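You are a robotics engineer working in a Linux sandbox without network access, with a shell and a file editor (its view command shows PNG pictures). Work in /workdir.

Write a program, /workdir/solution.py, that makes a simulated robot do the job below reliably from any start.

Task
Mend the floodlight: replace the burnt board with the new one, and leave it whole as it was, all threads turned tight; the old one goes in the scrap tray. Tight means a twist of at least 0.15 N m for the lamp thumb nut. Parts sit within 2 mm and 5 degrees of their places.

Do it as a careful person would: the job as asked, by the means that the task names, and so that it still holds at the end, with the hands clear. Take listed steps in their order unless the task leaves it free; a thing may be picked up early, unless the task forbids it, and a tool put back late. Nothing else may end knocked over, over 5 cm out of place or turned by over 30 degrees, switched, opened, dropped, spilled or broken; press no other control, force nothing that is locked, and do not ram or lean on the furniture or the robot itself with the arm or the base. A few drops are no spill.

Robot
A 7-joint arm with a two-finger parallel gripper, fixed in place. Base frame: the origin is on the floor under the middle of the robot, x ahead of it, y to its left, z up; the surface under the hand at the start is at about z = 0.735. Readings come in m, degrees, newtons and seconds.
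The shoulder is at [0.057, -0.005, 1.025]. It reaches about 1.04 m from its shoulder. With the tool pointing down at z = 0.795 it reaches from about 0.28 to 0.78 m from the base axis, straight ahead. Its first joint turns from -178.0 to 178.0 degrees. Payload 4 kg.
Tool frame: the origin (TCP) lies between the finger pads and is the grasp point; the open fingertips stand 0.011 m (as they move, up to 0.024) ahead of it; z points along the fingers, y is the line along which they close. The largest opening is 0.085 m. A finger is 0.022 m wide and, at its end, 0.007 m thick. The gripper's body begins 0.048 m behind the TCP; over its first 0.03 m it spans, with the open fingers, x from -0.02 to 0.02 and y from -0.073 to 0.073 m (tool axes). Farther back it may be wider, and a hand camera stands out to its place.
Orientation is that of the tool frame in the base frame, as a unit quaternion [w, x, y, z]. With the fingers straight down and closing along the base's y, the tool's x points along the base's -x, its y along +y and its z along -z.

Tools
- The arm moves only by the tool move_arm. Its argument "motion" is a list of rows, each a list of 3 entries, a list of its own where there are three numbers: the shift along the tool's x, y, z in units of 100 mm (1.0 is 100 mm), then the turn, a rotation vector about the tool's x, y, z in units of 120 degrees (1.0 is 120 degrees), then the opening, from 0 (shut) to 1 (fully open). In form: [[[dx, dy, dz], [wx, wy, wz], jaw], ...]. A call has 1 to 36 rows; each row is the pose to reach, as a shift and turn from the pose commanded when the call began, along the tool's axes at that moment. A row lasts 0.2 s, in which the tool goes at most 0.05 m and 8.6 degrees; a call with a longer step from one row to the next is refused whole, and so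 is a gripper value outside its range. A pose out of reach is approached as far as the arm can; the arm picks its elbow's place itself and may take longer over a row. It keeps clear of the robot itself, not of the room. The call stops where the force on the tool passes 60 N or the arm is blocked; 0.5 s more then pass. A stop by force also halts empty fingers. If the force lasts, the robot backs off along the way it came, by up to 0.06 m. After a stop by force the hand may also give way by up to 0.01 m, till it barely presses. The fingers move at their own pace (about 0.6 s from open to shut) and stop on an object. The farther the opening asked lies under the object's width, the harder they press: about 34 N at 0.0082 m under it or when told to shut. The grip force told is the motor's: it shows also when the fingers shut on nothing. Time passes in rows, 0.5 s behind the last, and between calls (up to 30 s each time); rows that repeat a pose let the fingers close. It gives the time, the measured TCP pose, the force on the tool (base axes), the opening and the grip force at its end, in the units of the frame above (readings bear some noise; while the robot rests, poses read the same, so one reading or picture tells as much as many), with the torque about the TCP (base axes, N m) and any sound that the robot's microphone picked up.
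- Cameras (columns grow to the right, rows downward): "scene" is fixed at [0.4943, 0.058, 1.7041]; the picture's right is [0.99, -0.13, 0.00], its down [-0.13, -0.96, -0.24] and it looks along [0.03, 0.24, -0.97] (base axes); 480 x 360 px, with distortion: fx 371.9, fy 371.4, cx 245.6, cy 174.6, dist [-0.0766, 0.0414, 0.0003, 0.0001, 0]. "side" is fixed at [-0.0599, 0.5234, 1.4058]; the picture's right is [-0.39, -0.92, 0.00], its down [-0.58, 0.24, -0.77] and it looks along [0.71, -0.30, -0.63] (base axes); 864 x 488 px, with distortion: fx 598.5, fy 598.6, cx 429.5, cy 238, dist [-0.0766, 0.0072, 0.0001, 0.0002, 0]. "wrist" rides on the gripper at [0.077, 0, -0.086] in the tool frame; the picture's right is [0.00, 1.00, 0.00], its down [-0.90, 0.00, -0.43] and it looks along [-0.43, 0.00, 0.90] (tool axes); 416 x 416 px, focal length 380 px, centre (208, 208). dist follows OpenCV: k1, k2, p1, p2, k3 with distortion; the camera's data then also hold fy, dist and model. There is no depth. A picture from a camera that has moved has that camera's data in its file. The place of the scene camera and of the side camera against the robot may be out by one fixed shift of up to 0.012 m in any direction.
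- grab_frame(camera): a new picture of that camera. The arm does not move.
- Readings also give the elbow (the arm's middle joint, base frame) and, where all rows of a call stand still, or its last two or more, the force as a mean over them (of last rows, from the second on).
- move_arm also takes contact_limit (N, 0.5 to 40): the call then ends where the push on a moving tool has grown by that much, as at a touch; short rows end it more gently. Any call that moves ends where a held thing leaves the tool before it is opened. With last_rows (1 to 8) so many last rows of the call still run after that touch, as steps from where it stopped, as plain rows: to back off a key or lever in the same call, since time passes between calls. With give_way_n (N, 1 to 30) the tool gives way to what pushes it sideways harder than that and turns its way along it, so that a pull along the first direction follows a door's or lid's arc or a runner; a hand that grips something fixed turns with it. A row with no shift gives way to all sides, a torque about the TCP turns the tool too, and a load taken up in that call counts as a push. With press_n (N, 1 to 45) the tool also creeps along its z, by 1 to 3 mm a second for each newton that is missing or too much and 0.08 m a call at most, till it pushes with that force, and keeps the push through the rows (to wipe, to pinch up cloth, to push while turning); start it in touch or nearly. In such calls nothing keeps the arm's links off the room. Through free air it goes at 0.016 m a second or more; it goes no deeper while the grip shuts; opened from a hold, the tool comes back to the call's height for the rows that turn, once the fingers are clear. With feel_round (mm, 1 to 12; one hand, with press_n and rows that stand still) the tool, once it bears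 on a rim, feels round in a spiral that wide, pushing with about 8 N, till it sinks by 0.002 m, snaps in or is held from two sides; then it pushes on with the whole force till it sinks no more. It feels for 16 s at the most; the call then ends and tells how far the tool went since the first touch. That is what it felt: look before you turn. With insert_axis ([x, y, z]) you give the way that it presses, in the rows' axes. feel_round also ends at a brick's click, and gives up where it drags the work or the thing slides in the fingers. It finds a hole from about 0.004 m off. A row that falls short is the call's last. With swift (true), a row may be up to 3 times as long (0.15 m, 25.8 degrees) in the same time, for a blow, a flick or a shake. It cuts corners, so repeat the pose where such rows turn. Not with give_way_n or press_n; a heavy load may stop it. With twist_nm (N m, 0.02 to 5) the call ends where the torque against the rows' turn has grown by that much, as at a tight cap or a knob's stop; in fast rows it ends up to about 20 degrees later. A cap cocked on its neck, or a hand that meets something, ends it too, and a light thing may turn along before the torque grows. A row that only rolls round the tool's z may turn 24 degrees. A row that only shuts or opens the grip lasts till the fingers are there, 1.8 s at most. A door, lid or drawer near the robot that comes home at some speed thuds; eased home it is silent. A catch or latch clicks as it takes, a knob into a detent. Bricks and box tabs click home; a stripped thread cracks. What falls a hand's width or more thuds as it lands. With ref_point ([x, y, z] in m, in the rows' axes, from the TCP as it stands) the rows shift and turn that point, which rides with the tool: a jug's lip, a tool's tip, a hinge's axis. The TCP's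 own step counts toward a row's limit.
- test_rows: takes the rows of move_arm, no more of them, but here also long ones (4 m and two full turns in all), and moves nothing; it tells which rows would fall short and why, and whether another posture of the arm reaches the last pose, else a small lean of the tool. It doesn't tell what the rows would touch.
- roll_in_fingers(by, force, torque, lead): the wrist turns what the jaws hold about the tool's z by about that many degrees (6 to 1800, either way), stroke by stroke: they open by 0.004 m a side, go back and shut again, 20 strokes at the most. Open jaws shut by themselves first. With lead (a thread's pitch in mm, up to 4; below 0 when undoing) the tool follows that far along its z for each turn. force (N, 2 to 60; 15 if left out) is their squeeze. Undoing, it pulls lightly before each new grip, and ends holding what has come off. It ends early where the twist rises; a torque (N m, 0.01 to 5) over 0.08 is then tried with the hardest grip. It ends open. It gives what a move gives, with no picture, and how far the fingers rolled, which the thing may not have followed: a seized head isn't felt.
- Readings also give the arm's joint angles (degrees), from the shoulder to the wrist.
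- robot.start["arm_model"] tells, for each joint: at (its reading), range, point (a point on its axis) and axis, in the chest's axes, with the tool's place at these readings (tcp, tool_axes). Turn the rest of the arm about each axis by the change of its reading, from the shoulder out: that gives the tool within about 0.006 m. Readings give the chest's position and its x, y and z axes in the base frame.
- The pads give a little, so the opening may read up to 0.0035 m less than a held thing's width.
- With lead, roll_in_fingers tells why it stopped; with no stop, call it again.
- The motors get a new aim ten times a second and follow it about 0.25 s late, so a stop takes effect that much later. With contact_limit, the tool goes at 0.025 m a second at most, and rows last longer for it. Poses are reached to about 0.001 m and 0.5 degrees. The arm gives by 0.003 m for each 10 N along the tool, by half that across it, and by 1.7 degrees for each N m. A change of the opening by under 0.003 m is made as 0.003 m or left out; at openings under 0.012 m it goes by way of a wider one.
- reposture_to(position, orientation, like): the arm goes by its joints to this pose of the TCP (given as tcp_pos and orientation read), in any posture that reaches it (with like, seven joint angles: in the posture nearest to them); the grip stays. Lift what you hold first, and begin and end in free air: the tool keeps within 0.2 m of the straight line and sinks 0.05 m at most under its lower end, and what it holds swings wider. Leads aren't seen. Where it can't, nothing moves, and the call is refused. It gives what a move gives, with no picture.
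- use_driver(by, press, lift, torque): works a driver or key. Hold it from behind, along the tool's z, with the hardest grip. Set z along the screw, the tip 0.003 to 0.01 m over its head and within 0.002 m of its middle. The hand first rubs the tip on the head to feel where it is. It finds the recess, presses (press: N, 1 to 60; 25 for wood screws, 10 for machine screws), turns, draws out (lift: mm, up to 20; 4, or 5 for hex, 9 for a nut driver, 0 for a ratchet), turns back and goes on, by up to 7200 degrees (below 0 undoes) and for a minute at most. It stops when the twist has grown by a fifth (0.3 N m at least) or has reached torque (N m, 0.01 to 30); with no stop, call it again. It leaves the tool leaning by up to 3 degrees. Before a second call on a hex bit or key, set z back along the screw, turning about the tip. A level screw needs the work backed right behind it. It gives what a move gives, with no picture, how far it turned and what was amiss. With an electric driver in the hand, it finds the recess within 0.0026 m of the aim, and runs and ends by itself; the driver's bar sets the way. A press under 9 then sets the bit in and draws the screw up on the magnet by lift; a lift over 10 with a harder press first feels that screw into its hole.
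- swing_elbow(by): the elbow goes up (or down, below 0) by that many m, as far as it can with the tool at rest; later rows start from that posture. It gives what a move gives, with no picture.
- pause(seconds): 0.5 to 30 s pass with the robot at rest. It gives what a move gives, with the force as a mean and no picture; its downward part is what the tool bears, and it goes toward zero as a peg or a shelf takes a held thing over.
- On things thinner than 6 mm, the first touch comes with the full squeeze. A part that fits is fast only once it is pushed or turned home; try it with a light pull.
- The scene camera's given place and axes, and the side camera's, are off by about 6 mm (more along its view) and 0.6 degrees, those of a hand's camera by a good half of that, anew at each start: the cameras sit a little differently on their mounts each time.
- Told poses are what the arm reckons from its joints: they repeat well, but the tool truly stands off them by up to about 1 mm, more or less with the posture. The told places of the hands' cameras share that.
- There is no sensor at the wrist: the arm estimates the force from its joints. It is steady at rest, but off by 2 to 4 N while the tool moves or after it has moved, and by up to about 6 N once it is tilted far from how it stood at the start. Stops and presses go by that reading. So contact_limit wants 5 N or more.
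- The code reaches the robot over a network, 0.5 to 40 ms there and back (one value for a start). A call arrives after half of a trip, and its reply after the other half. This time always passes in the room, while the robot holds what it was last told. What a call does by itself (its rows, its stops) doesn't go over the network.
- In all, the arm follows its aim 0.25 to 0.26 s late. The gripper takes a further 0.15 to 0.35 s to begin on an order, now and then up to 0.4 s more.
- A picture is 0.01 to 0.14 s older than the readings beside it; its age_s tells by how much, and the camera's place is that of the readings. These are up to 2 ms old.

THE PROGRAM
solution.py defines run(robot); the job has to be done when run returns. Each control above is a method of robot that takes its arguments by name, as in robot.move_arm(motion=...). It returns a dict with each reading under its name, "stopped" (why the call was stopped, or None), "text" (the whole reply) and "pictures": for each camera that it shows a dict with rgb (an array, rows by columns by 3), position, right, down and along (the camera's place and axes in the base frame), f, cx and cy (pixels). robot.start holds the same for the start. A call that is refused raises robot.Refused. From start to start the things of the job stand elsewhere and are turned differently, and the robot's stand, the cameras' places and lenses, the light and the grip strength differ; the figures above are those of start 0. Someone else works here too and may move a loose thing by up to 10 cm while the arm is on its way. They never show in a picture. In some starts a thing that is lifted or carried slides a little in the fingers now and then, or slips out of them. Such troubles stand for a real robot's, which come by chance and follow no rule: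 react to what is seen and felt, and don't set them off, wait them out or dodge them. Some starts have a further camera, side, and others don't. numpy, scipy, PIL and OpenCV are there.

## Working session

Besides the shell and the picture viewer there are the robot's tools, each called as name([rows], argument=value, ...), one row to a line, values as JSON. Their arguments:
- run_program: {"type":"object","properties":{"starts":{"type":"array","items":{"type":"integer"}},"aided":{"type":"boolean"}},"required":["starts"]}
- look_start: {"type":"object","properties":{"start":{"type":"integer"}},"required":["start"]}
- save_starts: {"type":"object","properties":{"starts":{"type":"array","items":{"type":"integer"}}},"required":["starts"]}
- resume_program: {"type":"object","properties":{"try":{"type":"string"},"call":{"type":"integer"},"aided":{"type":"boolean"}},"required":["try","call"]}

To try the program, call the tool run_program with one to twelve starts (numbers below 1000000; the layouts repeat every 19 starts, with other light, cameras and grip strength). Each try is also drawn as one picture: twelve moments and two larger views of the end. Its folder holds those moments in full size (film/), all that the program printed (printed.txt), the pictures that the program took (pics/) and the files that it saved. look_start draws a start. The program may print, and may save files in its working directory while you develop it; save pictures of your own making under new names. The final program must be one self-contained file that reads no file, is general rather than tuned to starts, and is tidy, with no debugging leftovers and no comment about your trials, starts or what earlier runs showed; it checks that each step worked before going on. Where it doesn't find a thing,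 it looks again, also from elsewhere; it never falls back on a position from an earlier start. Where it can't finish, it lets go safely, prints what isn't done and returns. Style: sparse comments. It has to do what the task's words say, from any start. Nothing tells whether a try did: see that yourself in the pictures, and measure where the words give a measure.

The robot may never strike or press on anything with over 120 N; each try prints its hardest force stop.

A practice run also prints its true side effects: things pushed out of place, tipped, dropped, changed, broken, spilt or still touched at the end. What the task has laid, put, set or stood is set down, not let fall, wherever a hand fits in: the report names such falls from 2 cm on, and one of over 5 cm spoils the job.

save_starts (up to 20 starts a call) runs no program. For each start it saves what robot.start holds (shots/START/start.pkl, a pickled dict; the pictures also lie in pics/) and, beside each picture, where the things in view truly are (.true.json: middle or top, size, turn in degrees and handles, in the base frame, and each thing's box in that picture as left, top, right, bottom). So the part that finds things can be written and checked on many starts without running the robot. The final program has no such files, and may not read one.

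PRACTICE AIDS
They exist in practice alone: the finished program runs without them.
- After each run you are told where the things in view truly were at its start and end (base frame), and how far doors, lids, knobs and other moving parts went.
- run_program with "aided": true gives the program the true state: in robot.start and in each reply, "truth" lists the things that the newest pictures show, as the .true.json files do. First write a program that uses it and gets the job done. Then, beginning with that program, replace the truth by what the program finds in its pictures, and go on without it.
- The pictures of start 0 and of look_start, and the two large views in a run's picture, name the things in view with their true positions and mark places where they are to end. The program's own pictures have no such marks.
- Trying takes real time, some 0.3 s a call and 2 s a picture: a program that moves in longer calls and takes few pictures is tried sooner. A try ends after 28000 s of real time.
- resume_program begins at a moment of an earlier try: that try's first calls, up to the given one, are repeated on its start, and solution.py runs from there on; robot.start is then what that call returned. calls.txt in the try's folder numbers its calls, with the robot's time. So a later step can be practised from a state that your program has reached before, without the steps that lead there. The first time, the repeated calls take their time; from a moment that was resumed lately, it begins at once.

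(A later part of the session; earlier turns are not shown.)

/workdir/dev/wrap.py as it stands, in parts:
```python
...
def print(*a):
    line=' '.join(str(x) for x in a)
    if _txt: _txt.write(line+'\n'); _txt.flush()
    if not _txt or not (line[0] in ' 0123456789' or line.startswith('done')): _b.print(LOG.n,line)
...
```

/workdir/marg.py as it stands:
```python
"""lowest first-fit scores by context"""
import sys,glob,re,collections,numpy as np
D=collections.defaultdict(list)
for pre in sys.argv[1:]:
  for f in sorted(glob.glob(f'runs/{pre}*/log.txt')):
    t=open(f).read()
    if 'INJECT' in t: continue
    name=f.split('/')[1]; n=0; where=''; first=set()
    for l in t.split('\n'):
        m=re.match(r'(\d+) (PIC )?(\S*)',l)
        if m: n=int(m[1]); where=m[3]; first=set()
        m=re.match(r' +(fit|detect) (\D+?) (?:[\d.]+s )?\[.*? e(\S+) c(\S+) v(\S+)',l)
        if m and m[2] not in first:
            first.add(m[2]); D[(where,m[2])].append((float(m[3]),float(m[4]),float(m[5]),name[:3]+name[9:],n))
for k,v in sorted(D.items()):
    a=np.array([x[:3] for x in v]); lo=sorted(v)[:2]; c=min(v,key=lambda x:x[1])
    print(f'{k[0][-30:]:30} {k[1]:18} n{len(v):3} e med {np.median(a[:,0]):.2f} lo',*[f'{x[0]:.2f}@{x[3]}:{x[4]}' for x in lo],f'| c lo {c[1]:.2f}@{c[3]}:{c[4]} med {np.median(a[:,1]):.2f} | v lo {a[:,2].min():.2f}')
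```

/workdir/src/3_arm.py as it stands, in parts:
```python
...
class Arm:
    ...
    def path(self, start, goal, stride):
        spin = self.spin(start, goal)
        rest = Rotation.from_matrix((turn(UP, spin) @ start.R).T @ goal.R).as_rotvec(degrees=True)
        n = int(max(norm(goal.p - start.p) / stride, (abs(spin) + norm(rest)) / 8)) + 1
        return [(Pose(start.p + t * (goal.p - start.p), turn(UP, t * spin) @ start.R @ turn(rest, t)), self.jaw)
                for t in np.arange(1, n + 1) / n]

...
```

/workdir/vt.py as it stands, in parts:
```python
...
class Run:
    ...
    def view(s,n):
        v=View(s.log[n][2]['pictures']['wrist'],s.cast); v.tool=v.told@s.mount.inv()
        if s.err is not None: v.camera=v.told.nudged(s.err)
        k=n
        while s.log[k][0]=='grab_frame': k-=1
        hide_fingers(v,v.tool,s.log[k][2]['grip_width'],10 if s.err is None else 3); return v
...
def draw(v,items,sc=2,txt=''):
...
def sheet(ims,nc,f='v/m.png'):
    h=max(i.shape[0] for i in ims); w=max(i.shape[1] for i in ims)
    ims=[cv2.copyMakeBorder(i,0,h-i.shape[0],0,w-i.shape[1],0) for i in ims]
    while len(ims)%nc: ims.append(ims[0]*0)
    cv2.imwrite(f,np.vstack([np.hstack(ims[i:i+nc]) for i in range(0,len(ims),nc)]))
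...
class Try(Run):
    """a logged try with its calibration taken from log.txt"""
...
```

run_program(starts=[237,203,298,256,220,279])

```text
start 237: the program ran to its end; ended at 937 s after 432 calls; force stops 0; side effects: none; picture: runs/035_start237/film.png
truly, at the start (base frame, m): new board middle [0.489, 0.436, 0.749], turned -57.0 degrees; spacer plate middle [0.541, 0.258, 0.78], turned -45.0 degrees; reflector block middle [0.541, 0.258, 0.792], turned -45.0 degrees; cover pane middle [0.541, 0.258, 0.804], turned -45.0 degrees; front frame middle [0.541, 0.258, 0.811], turned -45.0 degrees; lamp thumb nut middle [0.506, 0.293, 0.822], turned -45.0 degrees; lamp thumb nut middle [0.576, 0.223, 0.822], turned -45.0 degrees; burnt board middle [0.541, 0.258, 0.775], turned -45.0 degrees; scrap tray top [0.663, 0.167, 0.739], turned -62.0 degrees; scrap tray middle [0.663, 0.167, 0.747], turned -62.0 degrees
truly, at the end (base frame, m): new board middle [0.541, 0.259, 0.775], turned -45.0 degrees; spacer plate middle [0.542, 0.258, 0.78], turned -45.0 degrees; reflector block middle [0.541, 0.259, 0.792], turned -45.0 degrees; cover pane middle [0.541, 0.258, 0.804], turned -45.0 degrees; front frame middle [0.541, 0.258, 0.811], turned -45.0 degrees; lamp thumb nut middle [0.506, 0.293, 0.822], turned 59.0 degrees; lamp thumb nut middle [0.576, 0.223, 0.822], turned 40.0 degrees; burnt board middle [0.663, 0.167, 0.741], turned -152.0 degrees; scrap tray top [0.663, 0.167, 0.739], turned -62.0 degrees; scrap tray middle [0.663, 0.167, 0.747], turned -62.0 degrees; leaflet middle [0.731, 0.466, 0.868], turned -42.0 degrees; ribbed parts rest middle [0.401, 0.379, 0.741], turned -57.0 degrees
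truly, parts that move: blue shipping box right side turns from 90 (shut) to 0 (open) degrees: 0 at the start, 0 to 0 on the way, 0 at the end; blue shipping box right back ear turns from 90 (shut) to 0 (open) degrees: 0 at the start, 0 to 0 on the way, 0 at the end; blue shipping box right lid wing turns from 90 (shut) to 0 (open) degrees: 0 at the start, 0 to 0 on the way, 0 at the end; blue shipping box right front ear turns from 90 (shut) to 0 (open) degrees: -0 at the start, -0 to -0 on the way, -0 at the end; blue shipping box wall top turns from 90 (shut) to 0 (open) degrees: -0 at the start, -0 to -0 on the way, -0 at the end
161 INJECT tray ['tray', 45, 0, 0]
181 Looking again: the scrap tray isn't where it was seen.
219 INJECT 8 ['far', 95]
221 Looking again: the new board slipped out of the fingers.
245 Looking again: the new board sat askew in the fingers.
430 The floodlight is mended.

start 203: the program ran to its end; ended at 960 s after 451 calls; force stops 0; side effects: none; picture: runs/035_start203/film.png
truly, at the start (base frame, m): new board middle [0.502, 0.453, 0.749], turned -58.0 degrees; spacer plate middle [0.506, 0.293, 0.78], turned -45.0 degrees; reflector block middle [0.506, 0.293, 0.792], turned -45.0 degrees; cover pane middle [0.506, 0.293, 0.804], turned -45.0 degrees; front frame middle [0.506, 0.293, 0.811], turned -45.0 degrees; lamp thumb nut middle [0.47, 0.329, 0.822], turned -45.0 degrees; lamp thumb nut middle [0.541, 0.258, 0.822], turned -45.0 degrees; burnt board middle [0.506, 0.293, 0.775], turned -45.0 degrees; scrap tray top [0.539, 0.144, 0.739], turned 89.0 degrees; blue shipping box right front ear middle [0.123, 0.519, 0.736], turned to -0.0 degrees (shut 90.0, open 0.0); o-ring tin middle [0.237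, 0.506, 0.744], turned -37.0 degrees; blue shipping box right side middle [0.185, 0.58, 0.736], turned to 0.0 degrees (shut 90.0, open 0.0); blue shipping box inner wall middle [0.004, 0.563, 0.736], turned to -0.0 degrees (shut 90.0, open 0.0); blue shipping box wall top middle [0.023, 0.582, 0.736], turned to -0.0 degrees (shut 90.0, open 0.0); blue shipping box front wall middle [0.043, 0.601, 0.736], turned to -0.0 degrees (shut 90.0, open 0.0); spare cell case middle [0.315, 0.583, 0.744], turned -49.0 degrees
truly, at the end (base frame, m): new board middle [0.506, 0.294, 0.775], turned -45.0 degrees; spacer plate middle [0.505, 0.293, 0.78], turned -45.0 degrees; reflector block middle [0.505, 0.293, 0.792], turned -45.0 degrees; cover pane middle [0.505, 0.293, 0.804], turned -45.0 degrees; front frame middle [0.505, 0.294, 0.811], turned -45.0 degrees; lamp thumb nut middle [0.47, 0.329, 0.822], turned 59.0 degrees; lamp thumb nut middle [0.541, 0.258, 0.822], turned 43.0 degrees; burnt board middle [0.538, 0.143, 0.741], turned 179.0 degrees; scrap tray top [0.539, 0.144, 0.739], turned 89.0 degrees; scrap tray middle [0.539, 0.144, 0.747], turned 89.0 degrees; ribbed parts rest middle [0.413, 0.398, 0.741], turned -58.0 degrees; leaflet middle [0.773, 0.461, 0.868], turned -40.0 degrees
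truly, parts that move: blue shipping box right front ear turns from 90 (shut) to 0 (open) degrees: -0 at the start, -0 to -0 on the way, -0 at the end; blue shipping box right side turns from 90 (shut) to 0 (open) degrees: 0 at the start, 0 to 0 on the way, 0 at the end; blue shipping box inner wall turns from 90 (shut) to 0 (open) degrees: -0 at the start, -0 to -0 on the way, -0 at the end; blue shipping box wall top turns from 90 (shut) to 0 (open) degrees: -0 at the start, -0 to -0 on the way, -0 at the end; blue shipping box front wall turns from 90 (shut) to 0 (open) degrees: -0 at the start, -0 to -0 on the way, -0 at the end; blue shipping box right back ear turns from 90 (shut) to 0 (open) degrees: 0 at the start, 0 to 0 on the way, 0 at the end; blue shipping box right lid wing turns from 90 (shut) to 0 (open) degrees: 0 at the start, 0 to 0 on the way, 0 at the end
160 INJECT tray ['tray', 0, 40, 0]
180 Looking again: the scrap tray isn't where it was seen.
235 INJECT 8 ['far', 70]
237 Looking again: the new board slipped out of the fingers.
260 Looking again: the new board sat askew in the fingers.
449 The floodlight is mended.

start 298: the program ran to its end; ended at 891 s after 377 calls; force stops 0; side effects: none; picture: runs/035_start298/film.png
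truly, at the start (base frame, m): new board middle [0.502, 0.453, 0.749], turned -58.0 degrees; spacer plate middle [0.506, 0.293, 0.78], turned -45.0 degrees; reflector block middle [0.506, 0.293, 0.792], turned -45.0 degrees; cover pane middle [0.506, 0.293, 0.804], turned -45.0 degrees; front frame middle [0.506, 0.293, 0.811], turned -45.0 degrees; lamp thumb nut middle [0.47, 0.329, 0.822], turned -45.0 degrees; lamp thumb nut middle [0.541, 0.258, 0.822], turned -45.0 degrees; burnt board middle [0.506, 0.293, 0.775], turned -45.0 degrees; scrap tray top [0.539, 0.144, 0.739], turned 89.0 degrees; o-ring tin middle [0.237, 0.506, 0.744], turned -37.0 degrees; ribbed parts rest middle [0.413, 0.398, 0.741], turned -58.0 degrees; blue shipping box right front ear middle [0.123, 0.519, 0.736], turned to -0.0 degrees (shut 90.0, open 0.0); spare cell case middle [0.315, 0.583, 0.744], turned -49.0 degrees; blue shipping box right side middle [0.185, 0.58, 0.736], turned to 0.0 degrees (shut 90.0, open 0.0); blue shipping box right back ear middle [0.245, 0.641, 0.736], turned to 0.0 degrees (shut 90.0, open 0.0); blue shipping box front wall middle [0.043, 0.601, 0.736], turned to -0.0 degrees (shut 90.0, open 0.0)
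truly, at the end (base frame, m): new board middle [0.506, 0.293, 0.775], turned -45.0 degrees; spacer plate middle [0.506, 0.293, 0.78], turned -45.0 degrees; reflector block middle [0.506, 0.293, 0.792], turned -45.0 degrees; cover pane middle [0.506, 0.293, 0.804], turned -45.0 degrees; front frame middle [0.506, 0.293, 0.811], turned -45.0 degrees; lamp thumb nut middle [0.47, 0.329, 0.822], turned 45.0 degrees; lamp thumb nut middle [0.541, 0.258, 0.822], turned 38.0 degrees; burnt board middle [0.539, 0.144, 0.741], turned -1.0 degrees; scrap tray top [0.539, 0.145, 0.739], turned 89.0 degrees; scrap tray middle [0.539, 0.145, 0.747], turned 89.0 degrees; ribbed parts rest middle [0.413, 0.398, 0.741], turned -58.0 degrees; leaflet middle [0.773, 0.461, 0.868], turned -40.0 degrees
truly, parts that move: blue shipping box right front ear turns from 90 (shut) to 0 (open) degrees: -0 at the start, -0 to -0 on the way, -0 at the end; blue shipping box right side turns from 90 (shut) to 0 (open) degrees: 0 at the start, 0 to 0 on the way, 0 at the end; blue shipping box right back ear turns from 90 (shut) to 0 (open) degrees: 0 at the start, 0 to 0 on the way, 0 at the end; blue shipping box front wall turns from 90 (shut) to 0 (open) degrees: -0 at the start, -0 to -0 on the way, -0 at the end; blue shipping box right lid wing turns from 90 (shut) to 0 (open) degrees: 0 at the start, 0 to 0 on the way, 0 at the end
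168 INJECT 7 ['far', 110]
170 Looking again: the burnt board slipped out of the fingers.
375 The floodlight is mended.

start 256: the program ran to its end; ended at 690 s after 267 calls; force stops 0; side effects: none; picture: runs/035_start256/film.png
truly, at the start (base frame, m): new board middle [0.489, 0.436, 0.749], turned -57.0 degrees; spacer plate middle [0.541, 0.258, 0.78], turned -45.0 degrees; reflector block middle [0.541, 0.258, 0.792], turned -45.0 degrees; cover pane middle [0.541, 0.258, 0.804], turned -45.0 degrees; front frame middle [0.541, 0.258, 0.811], turned -45.0 degrees; lamp thumb nut middle [0.506, 0.293, 0.822], turned -45.0 degrees; lamp thumb nut middle [0.576, 0.223, 0.822], turned -45.0 degrees; burnt board middle [0.541, 0.258, 0.775], turned -45.0 degrees; scrap tray top [0.663, 0.167, 0.739], turned -62.0 degrees; scrap tray middle [0.663, 0.167, 0.747], turned -62.0 degrees
truly, at the end (base frame, m): new board middle [0.567, 0.358, 0.737], turned -31.0 degrees; spacer plate middle [0.426, 0.395, 0.75], turned -57.0 degrees; reflector block middle [0.303, 0.316, 0.764], turned -57.0 degrees; cover pane middle [0.365, 0.356, 0.75], turned -57.0 degrees; front frame middle [0.304, 0.316, 0.751], turned -57.0 degrees; lamp thumb nut middle [0.519, 0.097, 0.742], turned 58.0 degrees; lamp thumb nut middle [0.549, 0.067, 0.742], turned 63.0 degrees; burnt board middle [0.662, 0.168, 0.741], turned -152.0 degrees; scrap tray top [0.663, 0.168, 0.739], turned -62.0 degrees; scrap tray middle [0.663, 0.168, 0.747], turned -62.0 degrees; leaflet middle [0.731, 0.466, 0.868], turned -42.0 degrees; ribbed parts rest middle [0.401, 0.379, 0.741], turned -57.0 degrees; spare cell case middle [0.35, 0.548, 0.744], turned -49.0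 degrees
truly, parts that move: blue shipping box right side turns from 90 (shut) to 0 (open) degrees: 0 at the start, 0 to 0 on the way, 0 at the end; blue shipping box right back ear turns from 90 (shut) to 0 (open) degrees: 0 at the start, 0 to 0 on the way, 0 at the end; blue shipping box right lid wing turns from 90 (shut) to 0 (open) degrees: 0 at the start, 0 to 0 on the way, 0 at the end; blue shipping box right front ear turns from 90 (shut) to 0 (open) degrees: -0 at the start, -0 to -0 on the way, -0 at the end; blue shipping box wall top turns from 90 (shut) to 0 (open) degrees: -0 at the start, -0 to -0 on the way, -0 at the end
151 Looking again: the spacer plate slipped out of the fingers.
182 INJECT 7 ['far', 90]
184 Looking again: the burnt board slipped out of the fingers.
223 INJECT 8 ['left', 75]
225 Looking again: the new board slipped out of the fingers.
265 Not done, from this step on: put on the new board (the new board can't be found).

start 220: the program ran to its end; ended at 840 s after 371 calls; force stops 0; side effects: none; picture: runs/035_start220/film.png
truly, at the start (base frame, m): new board middle [0.389, 0.547, 0.749], turned -53.0 degrees; spacer plate middle [0.506, 0.364, 0.78], turned -45.0 degrees; reflector block middle [0.506, 0.364, 0.792], turned -45.0 degrees; cover pane middle [0.506, 0.364, 0.804], turned -45.0 degrees; front frame middle [0.506, 0.364, 0.811], turned -45.0 degrees; lamp thumb nut middle [0.47, 0.4, 0.822], turned -45.0 degrees; lamp thumb nut middle [0.541, 0.329, 0.822], turned -45.0 degrees; burnt board middle [0.506, 0.364, 0.775], turned -45.0 degrees; scrap tray top [0.709, 0.261, 0.739], turned -24.0 degrees; ribbed parts rest middle [0.306, 0.483, 0.741], turned -53.0 degrees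; o-ring tin middle [0.237, 0.576, 0.744], turned -37.0 degrees; spare cell case middle [0.315, 0.654, 0.744], turned -49.0 degrees; blue shipping box right front ear middle [0.123, 0.589, 0.736], turned to -0.0 degrees (shut 90.0, open 0.0)
truly, at the end (base frame, m): new board middle [0.506, 0.364, 0.775], turned -45.0 degrees; spacer plate middle [0.506, 0.364, 0.78], turned -45.0 degrees; reflector block middle [0.506, 0.364, 0.792], turned -45.0 degrees; cover pane middle [0.506, 0.364, 0.804], turned -45.0 degrees; front frame middle [0.507, 0.364, 0.811], turned -45.0 degrees; lamp thumb nut middle [0.47, 0.4, 0.822], turned 42.0 degrees; lamp thumb nut middle [0.541, 0.329, 0.822], turned 45.0 degrees; burnt board middle [0.71, 0.262, 0.741], turned -114.0 degrees; scrap tray top [0.709, 0.262, 0.739], turned -24.0 degrees; scrap tray middle [0.709, 0.262, 0.747], turned -24.0 degrees; leaflet middle [0.671, 0.633, 0.868], turned -52.0 degrees; ribbed parts rest middle [0.306, 0.483, 0.741], turned -53.0 degrees
truly, parts that move: blue shipping box right front ear turns from 90 (shut) to 0 (open) degrees: -0 at the start, -0 to -0 on the way, -0 at the end; blue shipping box right side turns from 90 (shut) to 0 (open) degrees: 0 at the start, 0 to 0 on the way, 0 at the end; blue shipping box right back ear turns from 90 (shut) to 0 (open) degrees: 0 at the start, 0 to 0 on the way, 0 at the end; blue shipping box right lid wing turns from 90 (shut) to 0 (open) degrees: 0 at the start, 0 to 0 on the way, 0 at the end; blue shipping box inner wall turns from 90 (shut) to 0 (open) degrees: -0 at the start, -0 to -0 on the way, -0 at the end; blue shipping box front wall turns from 90 (shut) to 0 (open) degrees: -0 at the start, -0 to -0 on the way, -0 at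 the end
369 The floodlight is mended.

start 279: the program ran to its end; ended at 821 s after 364 calls; force stops 0; side effects: none; picture: runs/035_start279/film.png
truly, at the start (base frame, m): new board middle [0.502, 0.453, 0.749], turned -58.0 degrees; spacer plate middle [0.506, 0.293, 0.78], turned -45.0 degrees; reflector block middle [0.506, 0.293, 0.792], turned -45.0 degrees; cover pane middle [0.506, 0.293, 0.804], turned -45.0 degrees; front frame middle [0.506, 0.293, 0.811], turned -45.0 degrees; lamp thumb nut middle [0.47, 0.329, 0.822], turned -45.0 degrees; lamp thumb nut middle [0.541, 0.258, 0.822], turned -45.0 degrees; burnt board middle [0.506, 0.293, 0.775], turned -45.0 degrees; scrap tray top [0.539, 0.144, 0.739], turned 89.0 degrees; scrap tray middle [0.539, 0.144, 0.747], turned 89.0 degrees; ribbed parts rest middle [0.413, 0.398, 0.741], turned -58.0 degrees
truly, at the end (base frame, m): new board middle [0.506, 0.293, 0.775], turned -45.0 degrees; spacer plate middle [0.506, 0.293, 0.78], turned -45.0 degrees; reflector block middle [0.506, 0.293, 0.792], turned -45.0 degrees; cover pane middle [0.506, 0.294, 0.804], turned -45.0 degrees; front frame middle [0.506, 0.294, 0.811], turned -45.0 degrees; lamp thumb nut middle [0.47, 0.329, 0.822], turned 64.0 degrees; lamp thumb nut middle [0.541, 0.258, 0.822], turned 51.0 degrees; burnt board middle [0.537, 0.145, 0.741], turned 179.0 degrees; scrap tray top [0.539, 0.145, 0.739], turned 89.0 degrees; scrap tray middle [0.539, 0.145, 0.747], turned 89.0 degrees; ribbed parts rest middle [0.413, 0.398, 0.741], turned -58.0 degrees; leaflet middle [0.773, 0.461, 0.868], turned -40.0 degrees
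truly, parts that move: blue shipping box right side turns from 90 (shut) to 0 (open) degrees: 0 at the start, 0 to 0 on the way, 0 at the end; blue shipping box right back ear turns from 90 (shut) to 0 (open) degrees: 0 at the start, 0 to 0 on the way, 0 at the end; blue shipping box right lid wing turns from 90 (shut) to 0 (open) degrees: 0 at the start, 0 to 0 on the way, 0 at the end; blue shipping box right front ear turns from 90 (shut) to 0 (open) degrees: -0 at the start, -0 to -0 on the way, -0 at the end
362 The floodlight is mended.
```

```bash
cd /workdir; awk '/^222 /,/^240 /' runs/035_start256/log.txt | cut -c1-200; cat > t42.py <<'EOF'
from vt import *
T=Try('035_start256'); ims=[]
for n in [n for n in T.pics if 218<=n<=240][:6]:
    ims.append(draw(T.view(n),[],sc=1,txt=str(n)))
sheet(ims,3)
EOF
python3 t42.py
```

```text
222 pick_up>lift>go t492.0 [489.5 436.6 780.2] F [-2.4, 0.5, 1.1] w51.9/33 j 41 56 -9 66 9 57 71  
223 lift>rise>go t493.6 [489.7 436.8 870. ] F [-1.6, 1.9, -1.6] w51.9/33 j 40 50 -10 61 9 68 72  
INJECT 8 ['left', 75]
224 over>travel>go t495.3 [520.5 330.3 870.6] F [-1.9, 2.6, -1.1] w51.9/33 j 29 44 -11 74 10 62 87  
225 over>travel>go t496.4 [520.5 330.4 870.5] F [-1.9, 2.6, -0.6] w56.8/0 j 29 44 -11 74 10 62 87  
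Looking again: the new board slipped out of the fingers.
226 grip t497.7 [520.5 330.4 870.5] F [-1.9, 2.6, -0.6] w60.1/0 j 29 44 -11 74 10 62 87  
227 PIC 
      fit new board [490.7 437.5 745.6] y122.2 t1.1 e0.15 c0.00 v0.42
      detect new board 2.3s [567.7 358.5 739.2] y149.4 t0.7 e0.55 c0.00 v0.90 | [546.4 236.  731.6] y135.2 t1.2 e0.47 c0.00 v0.84
      detect new board 0.9s [537.7 251.2 769.4] y135.3 t2.9 e0.45 c0.00 v0.80 | [547.8 268.6 778. ] y131.3 t3.6 e0.35 c0.00 v1.00
      fit new board [489.7 422.6 774.8] y141.5 t43.1 e0.28 c0.00 v0.50
      fit new board [484.3 427.3 766.5] y137.3 t34.1 e0.29 c0.00 v0.44
      fit new board [495.2 426.  763.5] y146.6 t41.4 e0.20 c0.00 v0.52
228 look_at>travel>go t505.1 [519.1 332.2 869.6] F [0.5, 0.3, 1.6] w84.8/0 j 30 44 -10 74 8 62 81  
229 PIC locate>look_at
      fit new board [519.1 333.7 742.8] y122.8 t0.3 e0.25 c0.00 v1.00
      detect new board 2.3s [568.  358.4 739.3] y149.3 t0.6 e0.59 c0.00 v1.00 | [545.6 233.4 730.9] y135.7 t3.4 e0.45 c0.00 v1.00
      detect new board 1.0s [540.2 246.6 761.9] y136.3 t6.6 e0.43 c0.00 v1.00 | [528.5 259.7 767.1] y135.9 t6.1 e0.29 c0.00 v1.00
      fit new board [520.  334.2 742.4] y123.3 t40.2 e0.29 c0.00 v1.00
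      fit new board [521.3 334.  733.2] y125.1 t26.9 e0.27 c0.00 v1.00
      fit new board [519.1 335.  754. ] y124.9 t38.5 e0.27 c0.00 v1.00
230 look_at>travel>go t513.1 [508.  372.8 985. ] F [-0.5, 1.5, 1.7] w84.8/0 j 36 40 -7 58 4 80 62  
231 PIC locate>looks_around>look_at
      fit new board [520.2 333.2 740.2] y120.1 t4.7 e0.29 c0.00 v1.00
      detect new board 5.0s [568.  358.8 739.7] y149.3 t0.7 e0.61 c0.00 v1.00 | [542.1 235.1 731.7] y137.0 t14.4 e0.52 c0.00 v1.00
      detect new board 0.9s [538.2 249.4 764.5] y136.5 t8.5 e0.44 c0.00 v1.00 | [529.7 258.2 765.1] y136.4 t8.6 e0.42 c0.00 v1.00
      fit new board [514.8 341.  757.1] y115.2 t49.1 e0.28 c0.00 v1.00
      fit new board [515.4 341.6 757.5] y117.1 t44.7 e0.31 c0.00 v1.00
      fit new board [513.9 343.  771. ] y120.0 t52.3 e0.39 c0.00 v1.00
232 look_at>travel>go t524.5 [540.  355.7 985.1] F [-1.3, 1.7, 1.2] w84.8/0 j 39 42 6 54 -4 82 18  
233 look_at>travel>go t526.2 [562.9 342.3 984.6] F [-2.3, 3.0, 1.5] w84.8/0 j 39 44 13 51 -9 85 -13  
234 PIC locate>looks_around>look_at
      fit new board [524.8 332.9 751.1] y122.2 t2.3 e0.27 c0.00 v1.00
      detect new board 5.1s [318.5 329.1 745.5] y115.4 t10.1 e0.46 c0.23 v1.00 | [312.7 313.2 725.9] y122.1 t8.0 e0.58 c0.14 v1.00
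      detect new board 1.2s [539.1 256.5 778. ] y135.0 t13.7 e0.49 c0.00 v1.00 | [529.6 262.9 775.1] y134.4 t10.0 e0.39 c0.00 v1.00
      fit new board [308.2 326.2 733.5] y106.2 t22.6 e0.59 c0.14 v1.00
      fit new board [322.7 325.  753.5] y107.2 t33.0 e0.38 c0.32 v1.00
      fit new board [311.6 325.4 743.9] y106.6 t15.8 e0.34 c0.17 v1.00
235 look_at>travel>go t537.7 [545.1 311.1 985.2] F [-0.4, 2.8, 0.1] w84.8/0 j 44 40 24 61 -15 81 -59  
236 look_at>travel>go t539.5 [532.4 288.1 985.1] F [-0.6, 3.0, -0.1] w84.8/0 j 49 38 34 68 -20 79 -90  
237 PIC locate>looks_around>look_at
      fit new board [520.5 328.1 746.7] y122.5 t2.1 e0.32 c0.00 v1.00
      detect new board 5.4s [568.4 359.4 738.8] y149.6 t1.8 e0.60 c0.00 v1.00 | [558.  364.3 741.9] y149.9 t3.4 e0.39 c0.00 v1.00
      detect new board 1.0s [537.1 252.7 778.8] y135.0 t1.5 e0.54 c0.00 v0.99 | [547.8 263.1 776.3] y135.3 t4.9 e0.48 c0.00 v1.00
      fit new board [518.3 331.9 742.7] y116.7 t10.6 e0.30 c0.00 v1.00
      fit new board [516.8 329.5 756.5] y119.5 t30.3 e0.31 c0.00 v1.00
      fit new board [518.7 332.1 744.8] y116.5 t5.3 e0.33 c0.00 v1.00
238 look_at>travel>go t551.7 [483.5 337.5 985.6] F [-1.1, 1.1, 1.8] w84.8/0 j 47 34 16 70 -9 76 -34  
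239 look_at>travel>go t553.8 [439.  380.5 985. ] F [-0.2, 2.5, 1.3] w84.8/0 j 46 33 2 71 -1 75 16  
240 look_at>travel>go t556.0 [401.  418.7 985.1] F [-0.3, -0.2, 2.0] w84.8/0 j 44 34 -11 70 7 75 60  
```

View /workdir/v/m.png

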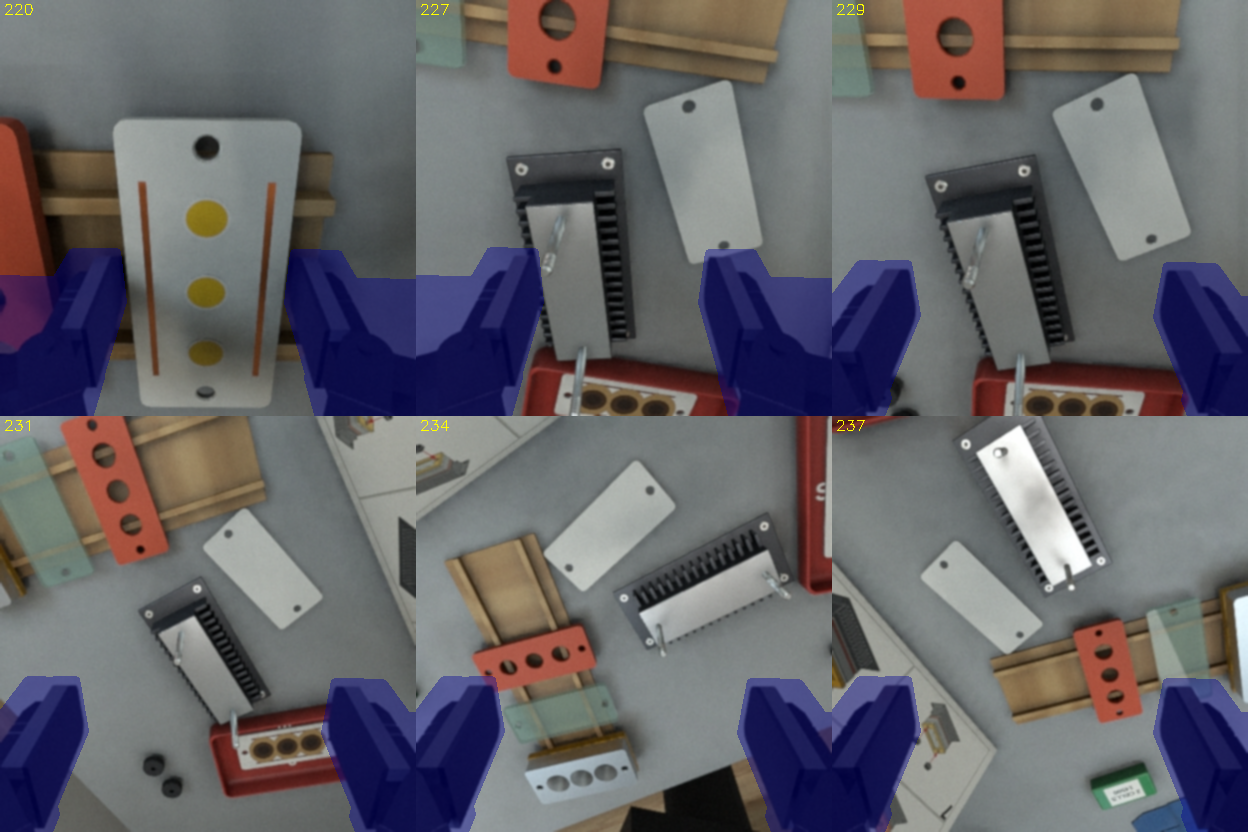

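```bash
cd /workdir; cat > t43.py <<'EOF'
import glob,re,os
seen=set(); tot=set()
for d in sorted(glob.glob('runs/0[0-9]*')):
    f=d+'/log.txt'
    st=int(d.split('start')[1])
    if not os.path.exists(f):
        p=d+'/printed.txt'
        if os.path.exists(p):
            t=open(p).read(); tot.add(st)
            for m in re.findall(r'Looking again: (.*)',t): print(d[5:],m)
        continue
    L=open(f).read().split('\n'); tot.add(st)
    for i,l in enumerate(L):
        if 'slipped out' in l and not any('INJECT' in x for x in L[max(0,i-4):i]):
            mv=[x for x in L[:i] if re.match(r'\d+ \S+ t\d',x)]
            g=[x for x in mv if 'grip' in x.split()[1] or 'stroke' in x.split()[1]][-1]
            def P(x): 
                m=re.match(r'(\d+) (\S+) t(\S+) \[(.*?)\]',x); return m[2],float(m[3]),[float(v) for v in m[4].split()]
            a,b=P(g),P(mv[-1])
            print(d[5:],l[15:40],'|',b[0],'dt %.1f'%(b[1]-a[1]),'dxy %.0f'%(((a[2][0]-b[2][0])**2+(a[2][1]-b[2][1])**2)**.5),'dz %.0f'%(b[2][2]-a[2][2]),'from z %.0f'%a[2][2])
print(len(tot))
EOF
python3 t43.py
```

```text
009_start4  slipped out of the finge | pick_up>lift>go dt 1.5 dxy 1 dz 86 from z 756
010_start18 the reflector block slipp | pick_up>lift>feel_to dt 2.0 dxy 0 dz 34 from z 808
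010_start2 the front frame slipped o | pick_up>lift>feel_to dt 1.5 dxy 0 dz 28 from z 828
011_start27 the new board slipped out | lift>go>straight_to dt 1.0 dxy 0 dz 20 from z 765
011_start33 the front frame slipped o | travel>go>straight_to dt 4.4 dxy 108 dz 41 from z 828
011_start33 the spacer plate slipped  | travel>go>straight_to dt 4.2 dxy 162 dz 99 from z 770
011_start33 the cover pane slipped ou | rise>go>straight_to dt 2.1 dxy 0 dz 100 from z 769
012_start12 the spacer plate slipped  | travel>go>straight_to dt 5.2 dxy 121 dz 72 from z 798
012_start42 the reflector block slipp | pick_up>lift>feel_to dt 2.0 dxy 1 dz 36 from z 804
012_start42 the burnt board slipped o | pick_up>lift>feel_to dt 1.6 dxy 0 dz 33 from z 787
017_start100 the spacer plate slipped  | pick_up>lift>feel_to dt 3.6 dxy 1 dz 72 from z 799
017_start102 the cover pane slipped ou | set_down>travel>feel_to dt 7.3 dxy 238 dz 31 from z 823
022_start105 the spacer plate slipped  | pick_up>lift>feel_to dt 2.2 dxy 0 dz 48 from z 798
023_start109 the reflector block slipp | pick_up>lift>go dt 1.1 dxy 1 dz 20 from z 778
024_start116 the front frame slipped out of the fingers.
027_start126 the reflector block slipp | lift>rise>go dt 2.3 dxy 0 dz 92 from z 778
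033_start265 the cover pane slipped ou | set_down>travel>feel_to dt 9.3 dxy 224 dz -6 from z 823
033_start286 the reflector block slipp | pick_up>lift>feel_to dt 1.7 dxy 1 dz 33 from z 806
034_start203 the burnt board slipped o | over>travel>go dt 6.5 dxy 101 dz 114 from z 757
035_start256 the spacer plate slipped  | pick_up>lift>feel_to dt 2.6 dxy 0 dz 54 from z 798
84
```

```bash
cd /workdir; cat odd.py; python3 odd.py 034 | cut -c1-170 | head -60; python3 marg.py 034 035 | cut -c1-200
```

```text
"""odd.py RUNGLOB : unusual events in the logs"""
import sys,glob,re,numpy as np
for d in sorted(glob.glob(f'runs/{sys.argv[1]}*')):
    try: L=open(d+'/log.txt').read().split('\n')
    except OSError: continue
    print('==',d.split('/')[1]); n=0; step=0; lasth=None; where=''; seen=set()
    for l in L:
        m=re.match(r'(\d+) (PIC )?(\S*)',l)
        if m: n=int(m[1]); where=m[3]
        if l.startswith('done'): step+=1; lasth=None; continue
        out=None
        if l and l[0] not in ' 0123456789': out=l
        elif 'REFUSED' in l or 'sound' in l or 'heard' in l: out=l[:230]
        elif step and 'detect' in l and 'tray' not in l and (n,'d') not in seen: out=l.strip().split('|')[0]; seen.add((n,'d'))
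        elif 'HOLD' in l:
            h=np.array([float(x) for x in re.findall(r'-?\d+\.?\d*',l)])
            d_=h[:6]-h[6:12]
            if abs(d_[:3]).max()>1.2 or abs(d_[3:5]).max()>1.5: out=l.strip()
            lasth=h
        elif ' fit ' in l and step and (n,'f') not in seen:
            seen.add((n,'f')); e=float(re.search(r' e(\d\.\d+)',l)[1])
            if e<0.62: out=l.strip()
        elif '|' in l and m and 'CONTACT' not in l and 'torque asked' not in l: out=l[:260]
        elif 'CONTACT' in l and re.search('pick_up|unscrew|lift|travel|drag',where): out=l[:120]
        if m and re.search('(stack|start_thread)>go',where):
            if (step,'g') in seen: out='RETRY '+l[:100]
            seen.add((step,'g'))
        if out: print(f'  s{step} {n} {where.split(">")[-1]}:',out)
== 034_start203
  s1 55 check_hold: HOLD [-1.26 -0.53 11.49] [-0. -0.  0.] was [ 0.    0.   11.52] [0. 0. 0.]
  s7 162 : INJECT tray ['tray', 0, 40, 0]
  s7 182 go: Looking again: the scrap tray isn't where it was seen.
  s7 205 pick_up: fit burnt board [685.9 201.7 737.7] y134.7 t0.3 e0.25 c0.17 v1.00
  s7 205 pick_up: detect burnt board 1.3s [702.  217.5 737.7] y134.6 t0.7 e0.84 c1.00 v0.92 
  s7 223 pick_up: fit burnt board [702.1 216.6 737. ] y134.1 t1.1 e0.24 c0.17 v1.00
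  s7 223 pick_up: detect burnt board 1.2s [718.5 231.9 737.9] y133.8 t0.8 e0.84 c1.00 v0.92 
  s7 241 pick_up: fit burnt board [718.7 231.7 737. ] y133.6 t0.7 e0.27 c0.00 v1.00
  s7 241 pick_up: detect burnt board 1.3s [711.  223.6 738. ] y133.2 t0.2 e0.84 c1.00 v1.00 
  s7 259 pick_up: fit burnt board [710.7 223.2 738.7] y133.5 t1.0 e0.28 c0.00 v1.00
  s7 259 pick_up: detect burnt board 1.1s [720.4 232.4 737.9] y132.7 t0.6 e0.82 c1.00 v0.93 
  s7 271 go: 271 over>travel>go t607.5 [628.9 188.6 870.2] F [0.9, 2.8, 0.8] w29.3/2 j 13 48 -9 66 7 65 42 | stopped in row 7: the held thing left the tool; the commanded
  s7 271 go: Looking again: the burnt board slipped out of the fingers.
  s7 273 : fit burnt board [719.4 232.8 739.6] y133.8 t0.4 e0.04 c0.00 v0.53
  s7 273 : detect burnt board 2.5s [646.1 208.8 738.2] y96.5 t0.4 e0.94 c1.00 v1.00 
  s9 331 check_hold: HOLD [-0.25 -0.62 12.13] [-0.6 -0.2  0.2] was [0.33 0.   8.87] [-0.5  0.3  0.2]
  s11 369 check_hold: HOLD [ 1.08 -0.62  8.65] [-0.2  0.1  0.1] was [-0.43  0.    9.22] [ 0.2 -0.2  0.1]
  s15 485 : The floodlight is mended.
== 034_start229
  s5 129 pick_up: detect reflector block 1.1s [569.4 283.5 753. ] y135.2 t1.1 e0.37 c0.91 v1.00 
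  s13 310 nut_rise: fit thumb nut [540.3 329.3 827.6] y135.4 t0.0 e0.59 c1.00 v1.00
  s14 344 nut_rise: fit thumb nut [611.5 258.9 831.8] y135.4 t0.0 e0.55 c1.00 v1.00
  s14 347 nut_rise: fit thumb nut [611.5 258.9 832.1] y138.5 t0.0 e0.41 c1.00 v1.00
  s14 353 nut_rise: fit thumb nut [611.5 258.9 830.3] y138.7 t0.0 e0.50 c1.00 v1.00
  s14 356 tighten: 356 screw_on>tighten t861.0 [611.7 258.6 841.3] F [0.4, -0.2, 0.0] w35.9/0 j 32 51 16 65 -14 64 -170 | it turns too hard, or the strokes slip, at about
  s15 360 : The floodlight is mended.
== 034_start237
  s1 51 check_hold: HOLD [-2.32  0.05 12.03] [ 0. -0.  0.] was [ 0.    0.   12.09] [0. 0. 0.]
  s2 83 check_hold: HOLD [-1.65  0.04 11.58] [0. 0. 0.] was [ 0.   0.  11.6] [0. 0. 0.]
  s6 147 pick_up: detect spacer plate 1.2s [552.8 260.9 744.6] y134.4 t2.0 e0.41 c0.95 v1.00 
  s7 161 : INJECT tray ['tray', 45, 0, 0]
  s7 172 check_hold: fit burnt board [704.  188.4 857.5] y28.0 t0.5 e0.61 c1.00 v0.89
  s7 172 check_hold: HOLD [-0.44  0.04 13.67] [0.2 0.3 0.1] was [-0.43  0.    9.82] [ 0.6 -0.2  0.1]
  s7 181 go: Looking again: the scrap tray isn't where it was seen.
  s7 220 grip: 220 pick_up>grip t513.5 [452.4 168.5 762.4] F [0.0, 2.0, 0.6] w0.0/22 j 13 41 -14 110 18 30 95 | stopped in row 1: the held thing left the tool; the comman
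  s7 236 pick_up: fit burnt board [458.3 161.3 740.6] y134.7 t1.6 e0.34 c0.50 v1.00
  s7 236 pick_up: detect burnt board 1.3s [453.2 155.7 738.8] y134.5 t0.3 e0.86 c1.00 v1.00 
  s7 264 pick_up: fit burnt board [452.6 154.3 739.7] y133.8 t1.1 e0.36 c0.50 v1.00
  s7 264 pick_up: detect burnt board 1.3s [458.8 160.  738.8] y133.7 t0.5 e0.88 c1.00 v1.00 
  s7 290 pick_up: fit burnt board [461.2 161.4 742.6] y133.1 t3.1 e0.42 c0.00 v1.00
  s7 290 pick_up: detect burnt board 1.5s [465.4 166.6 738.5] y133.6 t0.3 e0.77 c1.00 v1.00 
  s7 308 pick_up: fit burnt board [465.  167.1 738.2] y133.0 t0.2 e0.35 c0.08 v1.00
  s7 308 pick_up: detect burnt board 1.3s [461.  163.  738.6] y133.0 t0.2 e0.86 c1.00 v1.00 
  s7 318 go: Not done, from this step on: lay the burnt board in the scrap tray (the burnt board can't be gripped).
== 034_start255
  s7 161 : INJECT tray ['tray', -70, -50, 25]
  s7 172 check_hold: HOLD [-0.19  0.03  9.51] [ 2.5  0.  -0.3] was [0.2  0.   9.91] [ 0.7 -0.1 -0.1]
  s7 181 go: Looking again: the scrap tray isn't where it was seen.
  s13 328 nut_rise: fit thumb nut [505.1 293.1 834.4] y131.4 t0.0 e0.50 c1.00 v1.00
  s13 334 nut_rise: fit thumb nut [505.1 293.1 832.7] y138.3 t0.0 e0.58 c1.00 v1.00
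  s13 337 nut_rise: fit thumb nut [505.1 293.1 832.3] y131.9 t0.0 e0.60 c1.00 v1.00
  s13 346 nut_rise: fit thumb nut [505.1 293.1 829.7] y138.5 t0.0 e0.58 c1.00 v1.00
  s13 353 nut_rise: fit thumb nut [505.1 293.  828.3] y135.4 t0.0 e0.59 c1.00 v1.00
  s15 403 : The floodlight is mended.
== 034_start290
  s1 52 check_hold: HOLD [-1.44  0.02 11.84] [ 0. -0.  0.] was [ 0.    0.   11.92] [0. 0. 0.]
  s2 84 check_hold: HOLD [-1.86  0.04 12.25] [-0. -0. -0.] was [ 0.    0.   12.33] [0. 0. 0.]
  s13 318 tighten: 318 screw_on>tighten t702.5 [363.6 434.6 839.6] F [1.0, -2.6, -0.9] w36.8/0 j 74 44 33 86 -27 56 -164 | it turns too hard, or the strokes slip, at abou
  s14 327 pick_up: fit thumb nut [346.3 269.  751.5] y134.5 t0.8 e0.01 c0.17 v1.00
                               burnt board        n  5 e med 0.96 lo 0.95@035279:176 0.96@034229:178 | c lo 1.00@034229:178 med 1.00 | v lo 1.00
                               cover pane         n 10 e med 0.97 lo 0.92@034293:258 0.94@035220:259 | c lo 0.80@034290:127 med 1.00 | v lo 1.00
                               floodlight         n  5 e med 0.94 lo 0.66@035220:0 0.92@034290:0 | c lo 0.14@035220:0 med 0.43 | v lo 1.00
                               front frame        n 10 e med 0.97 lo 0.93@034229:273 0.93@035220:278 | c lo 1.00@034229:109 med 1.00 | v lo 1.00
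                               new board          n  5 e med 0.96 lo 0.90@034229:201 0.94@034290:203 | c lo 1.00@034229:201 med 1.00 | v lo 1.00
                               reflector block    n 10 e med 0.90 lo 0.80@034293:239 0.80@035220:240 | c lo 1.00@034229:143 med 1.00 | v lo 1.00
                               spacer plate       n 10 e med 0.96 lo 0.80@035220:221 0.87@034229:219 | c lo 1.00@034229:160 med 1.00 | v lo 1.00
                               thumb nut          n 20 e med 0.99 lo 0.95@034293:370 0.96@034229:316 | c lo 1.00@034229:60 med 1.00 | v lo 1.00
find_tray>looks_around>look_at scrap tray         n  5 e med 1.00 lo 1.00@034229:180 1.00@034290:183 | c lo 1.00@034229:180 med 1.00 | v lo 1.00
measure_lamp>rise>go           new board          n  5 e med 0.46 lo 0.44@034229:24 0.44@035279:23 | c lo 0.00@034229:24 med 0.00 | v lo 1.00
measure_lamp>rise>go           scrap tray         n  5 e med 1.00 lo 0.99@034290:25 1.00@035220:24 | c lo 1.00@034229:24 med 1.00 | v lo 0.60
park>over>check_hold           cover pane         n  5 e med 0.99 lo 0.92@035279:117 0.99@034229:119 | c lo 1.00@034229:119 med 1.00 | v lo 0.62
park>over>check_hold           front frame        n  5 e med 0.96 lo 0.92@034290:102 0.94@035279:100 | c lo 1.00@034229:102 med 1.00 | v lo 0.62
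park>over>check_hold           reflector block    n  5 e med 0.86 lo 0.86@034290:138 0.86@035220:137 | c lo 0.95@034290:138 med 1.00 | v lo 0.69
park>over>check_hold           spacer plate       n  5 e med 0.86 lo 0.68@034290:155 0.84@034229:153 | c lo 1.00@034229:153 med 1.00 | v lo 0.77
park>over>check_hold           thumb nut          n 10 e med 1.00 lo 0.98@034290:84 1.00@034293:83 | c lo 1.00@034229:53 med 1.00 | v lo 0.68
pick_up                        burnt board        n 10 e med 0.76 lo 0.69@034290:168 0.72@035220:168 | c lo 1.00@034229:163 med 1.00 | v lo 0.81
pick_up                        cover pane         n 20 e med 0.94 lo 0.89@035279:113 0.91@034290:247 | c lo 0.91@034290:244 med 1.00 | v lo 0.68
pick_up                        front frame        n 20 e med 0.94 lo 0.91@034229:261 0.92@035220:262 | c lo 1.00@034229:95 med 1.00 | v lo 0.70
pick_up                        new board          n 10 e med 0.93 lo 0.90@035279:185 0.91@035220:189 | c lo 1.00@034229:184 med 1.00 | v lo 0.82
pick_up                        reflector block    n 20 e med 0.84 lo 0.69@034229:129 0.77@035279:127 | c lo 1.00@034229:129 med 1.00 | v lo 0.73
pick_up                        spacer plate       n 20 e med 0.89 lo 0.77@034229:149 0.78@035220:150 | c lo 1.00@034229:146 med 1.00 | v lo 0.76
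pick_up                        thumb nut          n 21 e med 0.94 lo 0.01@034290:327 0.79@034229:279 | c lo 0.17@034290:327 med 1.00 | v lo 0.96
scrap>over>check_hold          burnt board        n  5 e med 0.75 lo 0.72@034293:172 0.74@035279:169 | c lo 1.00@034229:171 med 1.00 | v lo 0.73
screw_on>nut_rise              thumb nut          n 76 e med 0.90 lo 0.41@034229:347 0.50@034229:353 | c lo 1.00@034229:292 med 1.00 | v lo 0.96
rew_on>start_thread>check_hold floodlight's foot  n 10 e med 0.92 lo 0.60@034229:333 0.88@034290:294 | c lo 0.00@034229:333 med 0.17 | v lo 0.44
rew_on>start_thread>check_hold thumb nut          n 10 e med 1.00 lo 0.94@035279:333 0.98@035220:339 | c lo 1.00@034229:287 med 1.00 | v lo 0.67
stack>check_hold               cover pane         n  5 e med 0.98 lo 0.93@034293:254 0.98@035279:250 | c lo 0.89@034293:254 med 0.95 | v lo 0.54
stack>check_hold               front frame        n  5 e med 0.94 lo 0.92@034229:269 0.93@034293:273 | c lo 1.00@034229:269 med 1.00 | v lo 0.70
stack>check_hold               new board          n  5 e med 0.89 lo 0.88@034290:198 0.89@034229:196 | c lo 1.00@034229:196 med 1.00 | v lo 0.79
stack>check_hold               reflector block    n  5 e med 0.87 lo 0.86@035220:236 0.86@034229:233 | c lo 1.00@034229:233 med 1.00 | v lo 0.70
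stack>check_hold               spacer plate       n  5 e med 0.89 lo 0.88@035220:217 0.89@034293:215 | c lo 1.00@034229:215 med 1.00 | v lo 0.67
stack>over>check_hold          cover pane         n  5 e med 0.97 lo 0.91@034290:253 0.95@035279:247 | c lo 0.86@034293:251 med 0.93 | v lo 0.55
stack>over>check_hold          floodlight's foot  n 25 e med 1.00 lo 1.00@034229:193 1.00@034229:212 | c lo 0.00@034229:193 med 0.00 | v lo 1.00
stack>over>check_hold          front frame        n  5 e med 0.94 lo 0.92@034293:270 0.92@034290:272 | c lo 1.00@034229:266 med 1.00 | v lo 0.69
stack>over>check_hold          new board          n  5 e med 0.88 lo 0.82@035279:190 0.86@034229:193 | c lo 1.00@034229:193 med 1.00 | v lo 0.78
stack>over>check_hold          reflector block    n  5 e med 0.87 lo 0.86@034293:231 0.86@034229:230 | c lo 1.00@034229:230 med 1.00 | v lo 0.70
stack>over>check_hold          spacer plate       n  5 e med 0.87 lo 0.84@034229:212 0.85@035279:209 | c lo 1.00@034229:212 med 1.00 | v lo 0.67
survey>find_lamp               floodlight         n  5 e med 0.95 lo 0.94@034229:3 0.95@034290:4 | c lo 1.00@034229:3 med 1.00 | v lo 1.00
survey>look_at                 new board          n  5 e med 0.98 lo 0.97@034229:28 0.98@034293:26 | c lo 1.00@034229:28 med 1.00 | v lo 1.00
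survey>look_at                 parts rest         n  5 e med 0.11 lo 0.07@035220:26 0.09@034290:27 | c lo 0.00@034229:28 med 0.00 | v lo 0.26
survey>looks_around>look_at    new board          n  1 e med 0.58 lo 0.58@034229:26 | c lo 0.00@034229:26 med 0.00 | v lo 1.00
unscrew>nut_rise               thumb nut          n 10 e med 0.89 lo 0.82@035220:63 0.85@034229:65 | c lo 1.00@034229:33 med 1.00 | v lo 1.00
```

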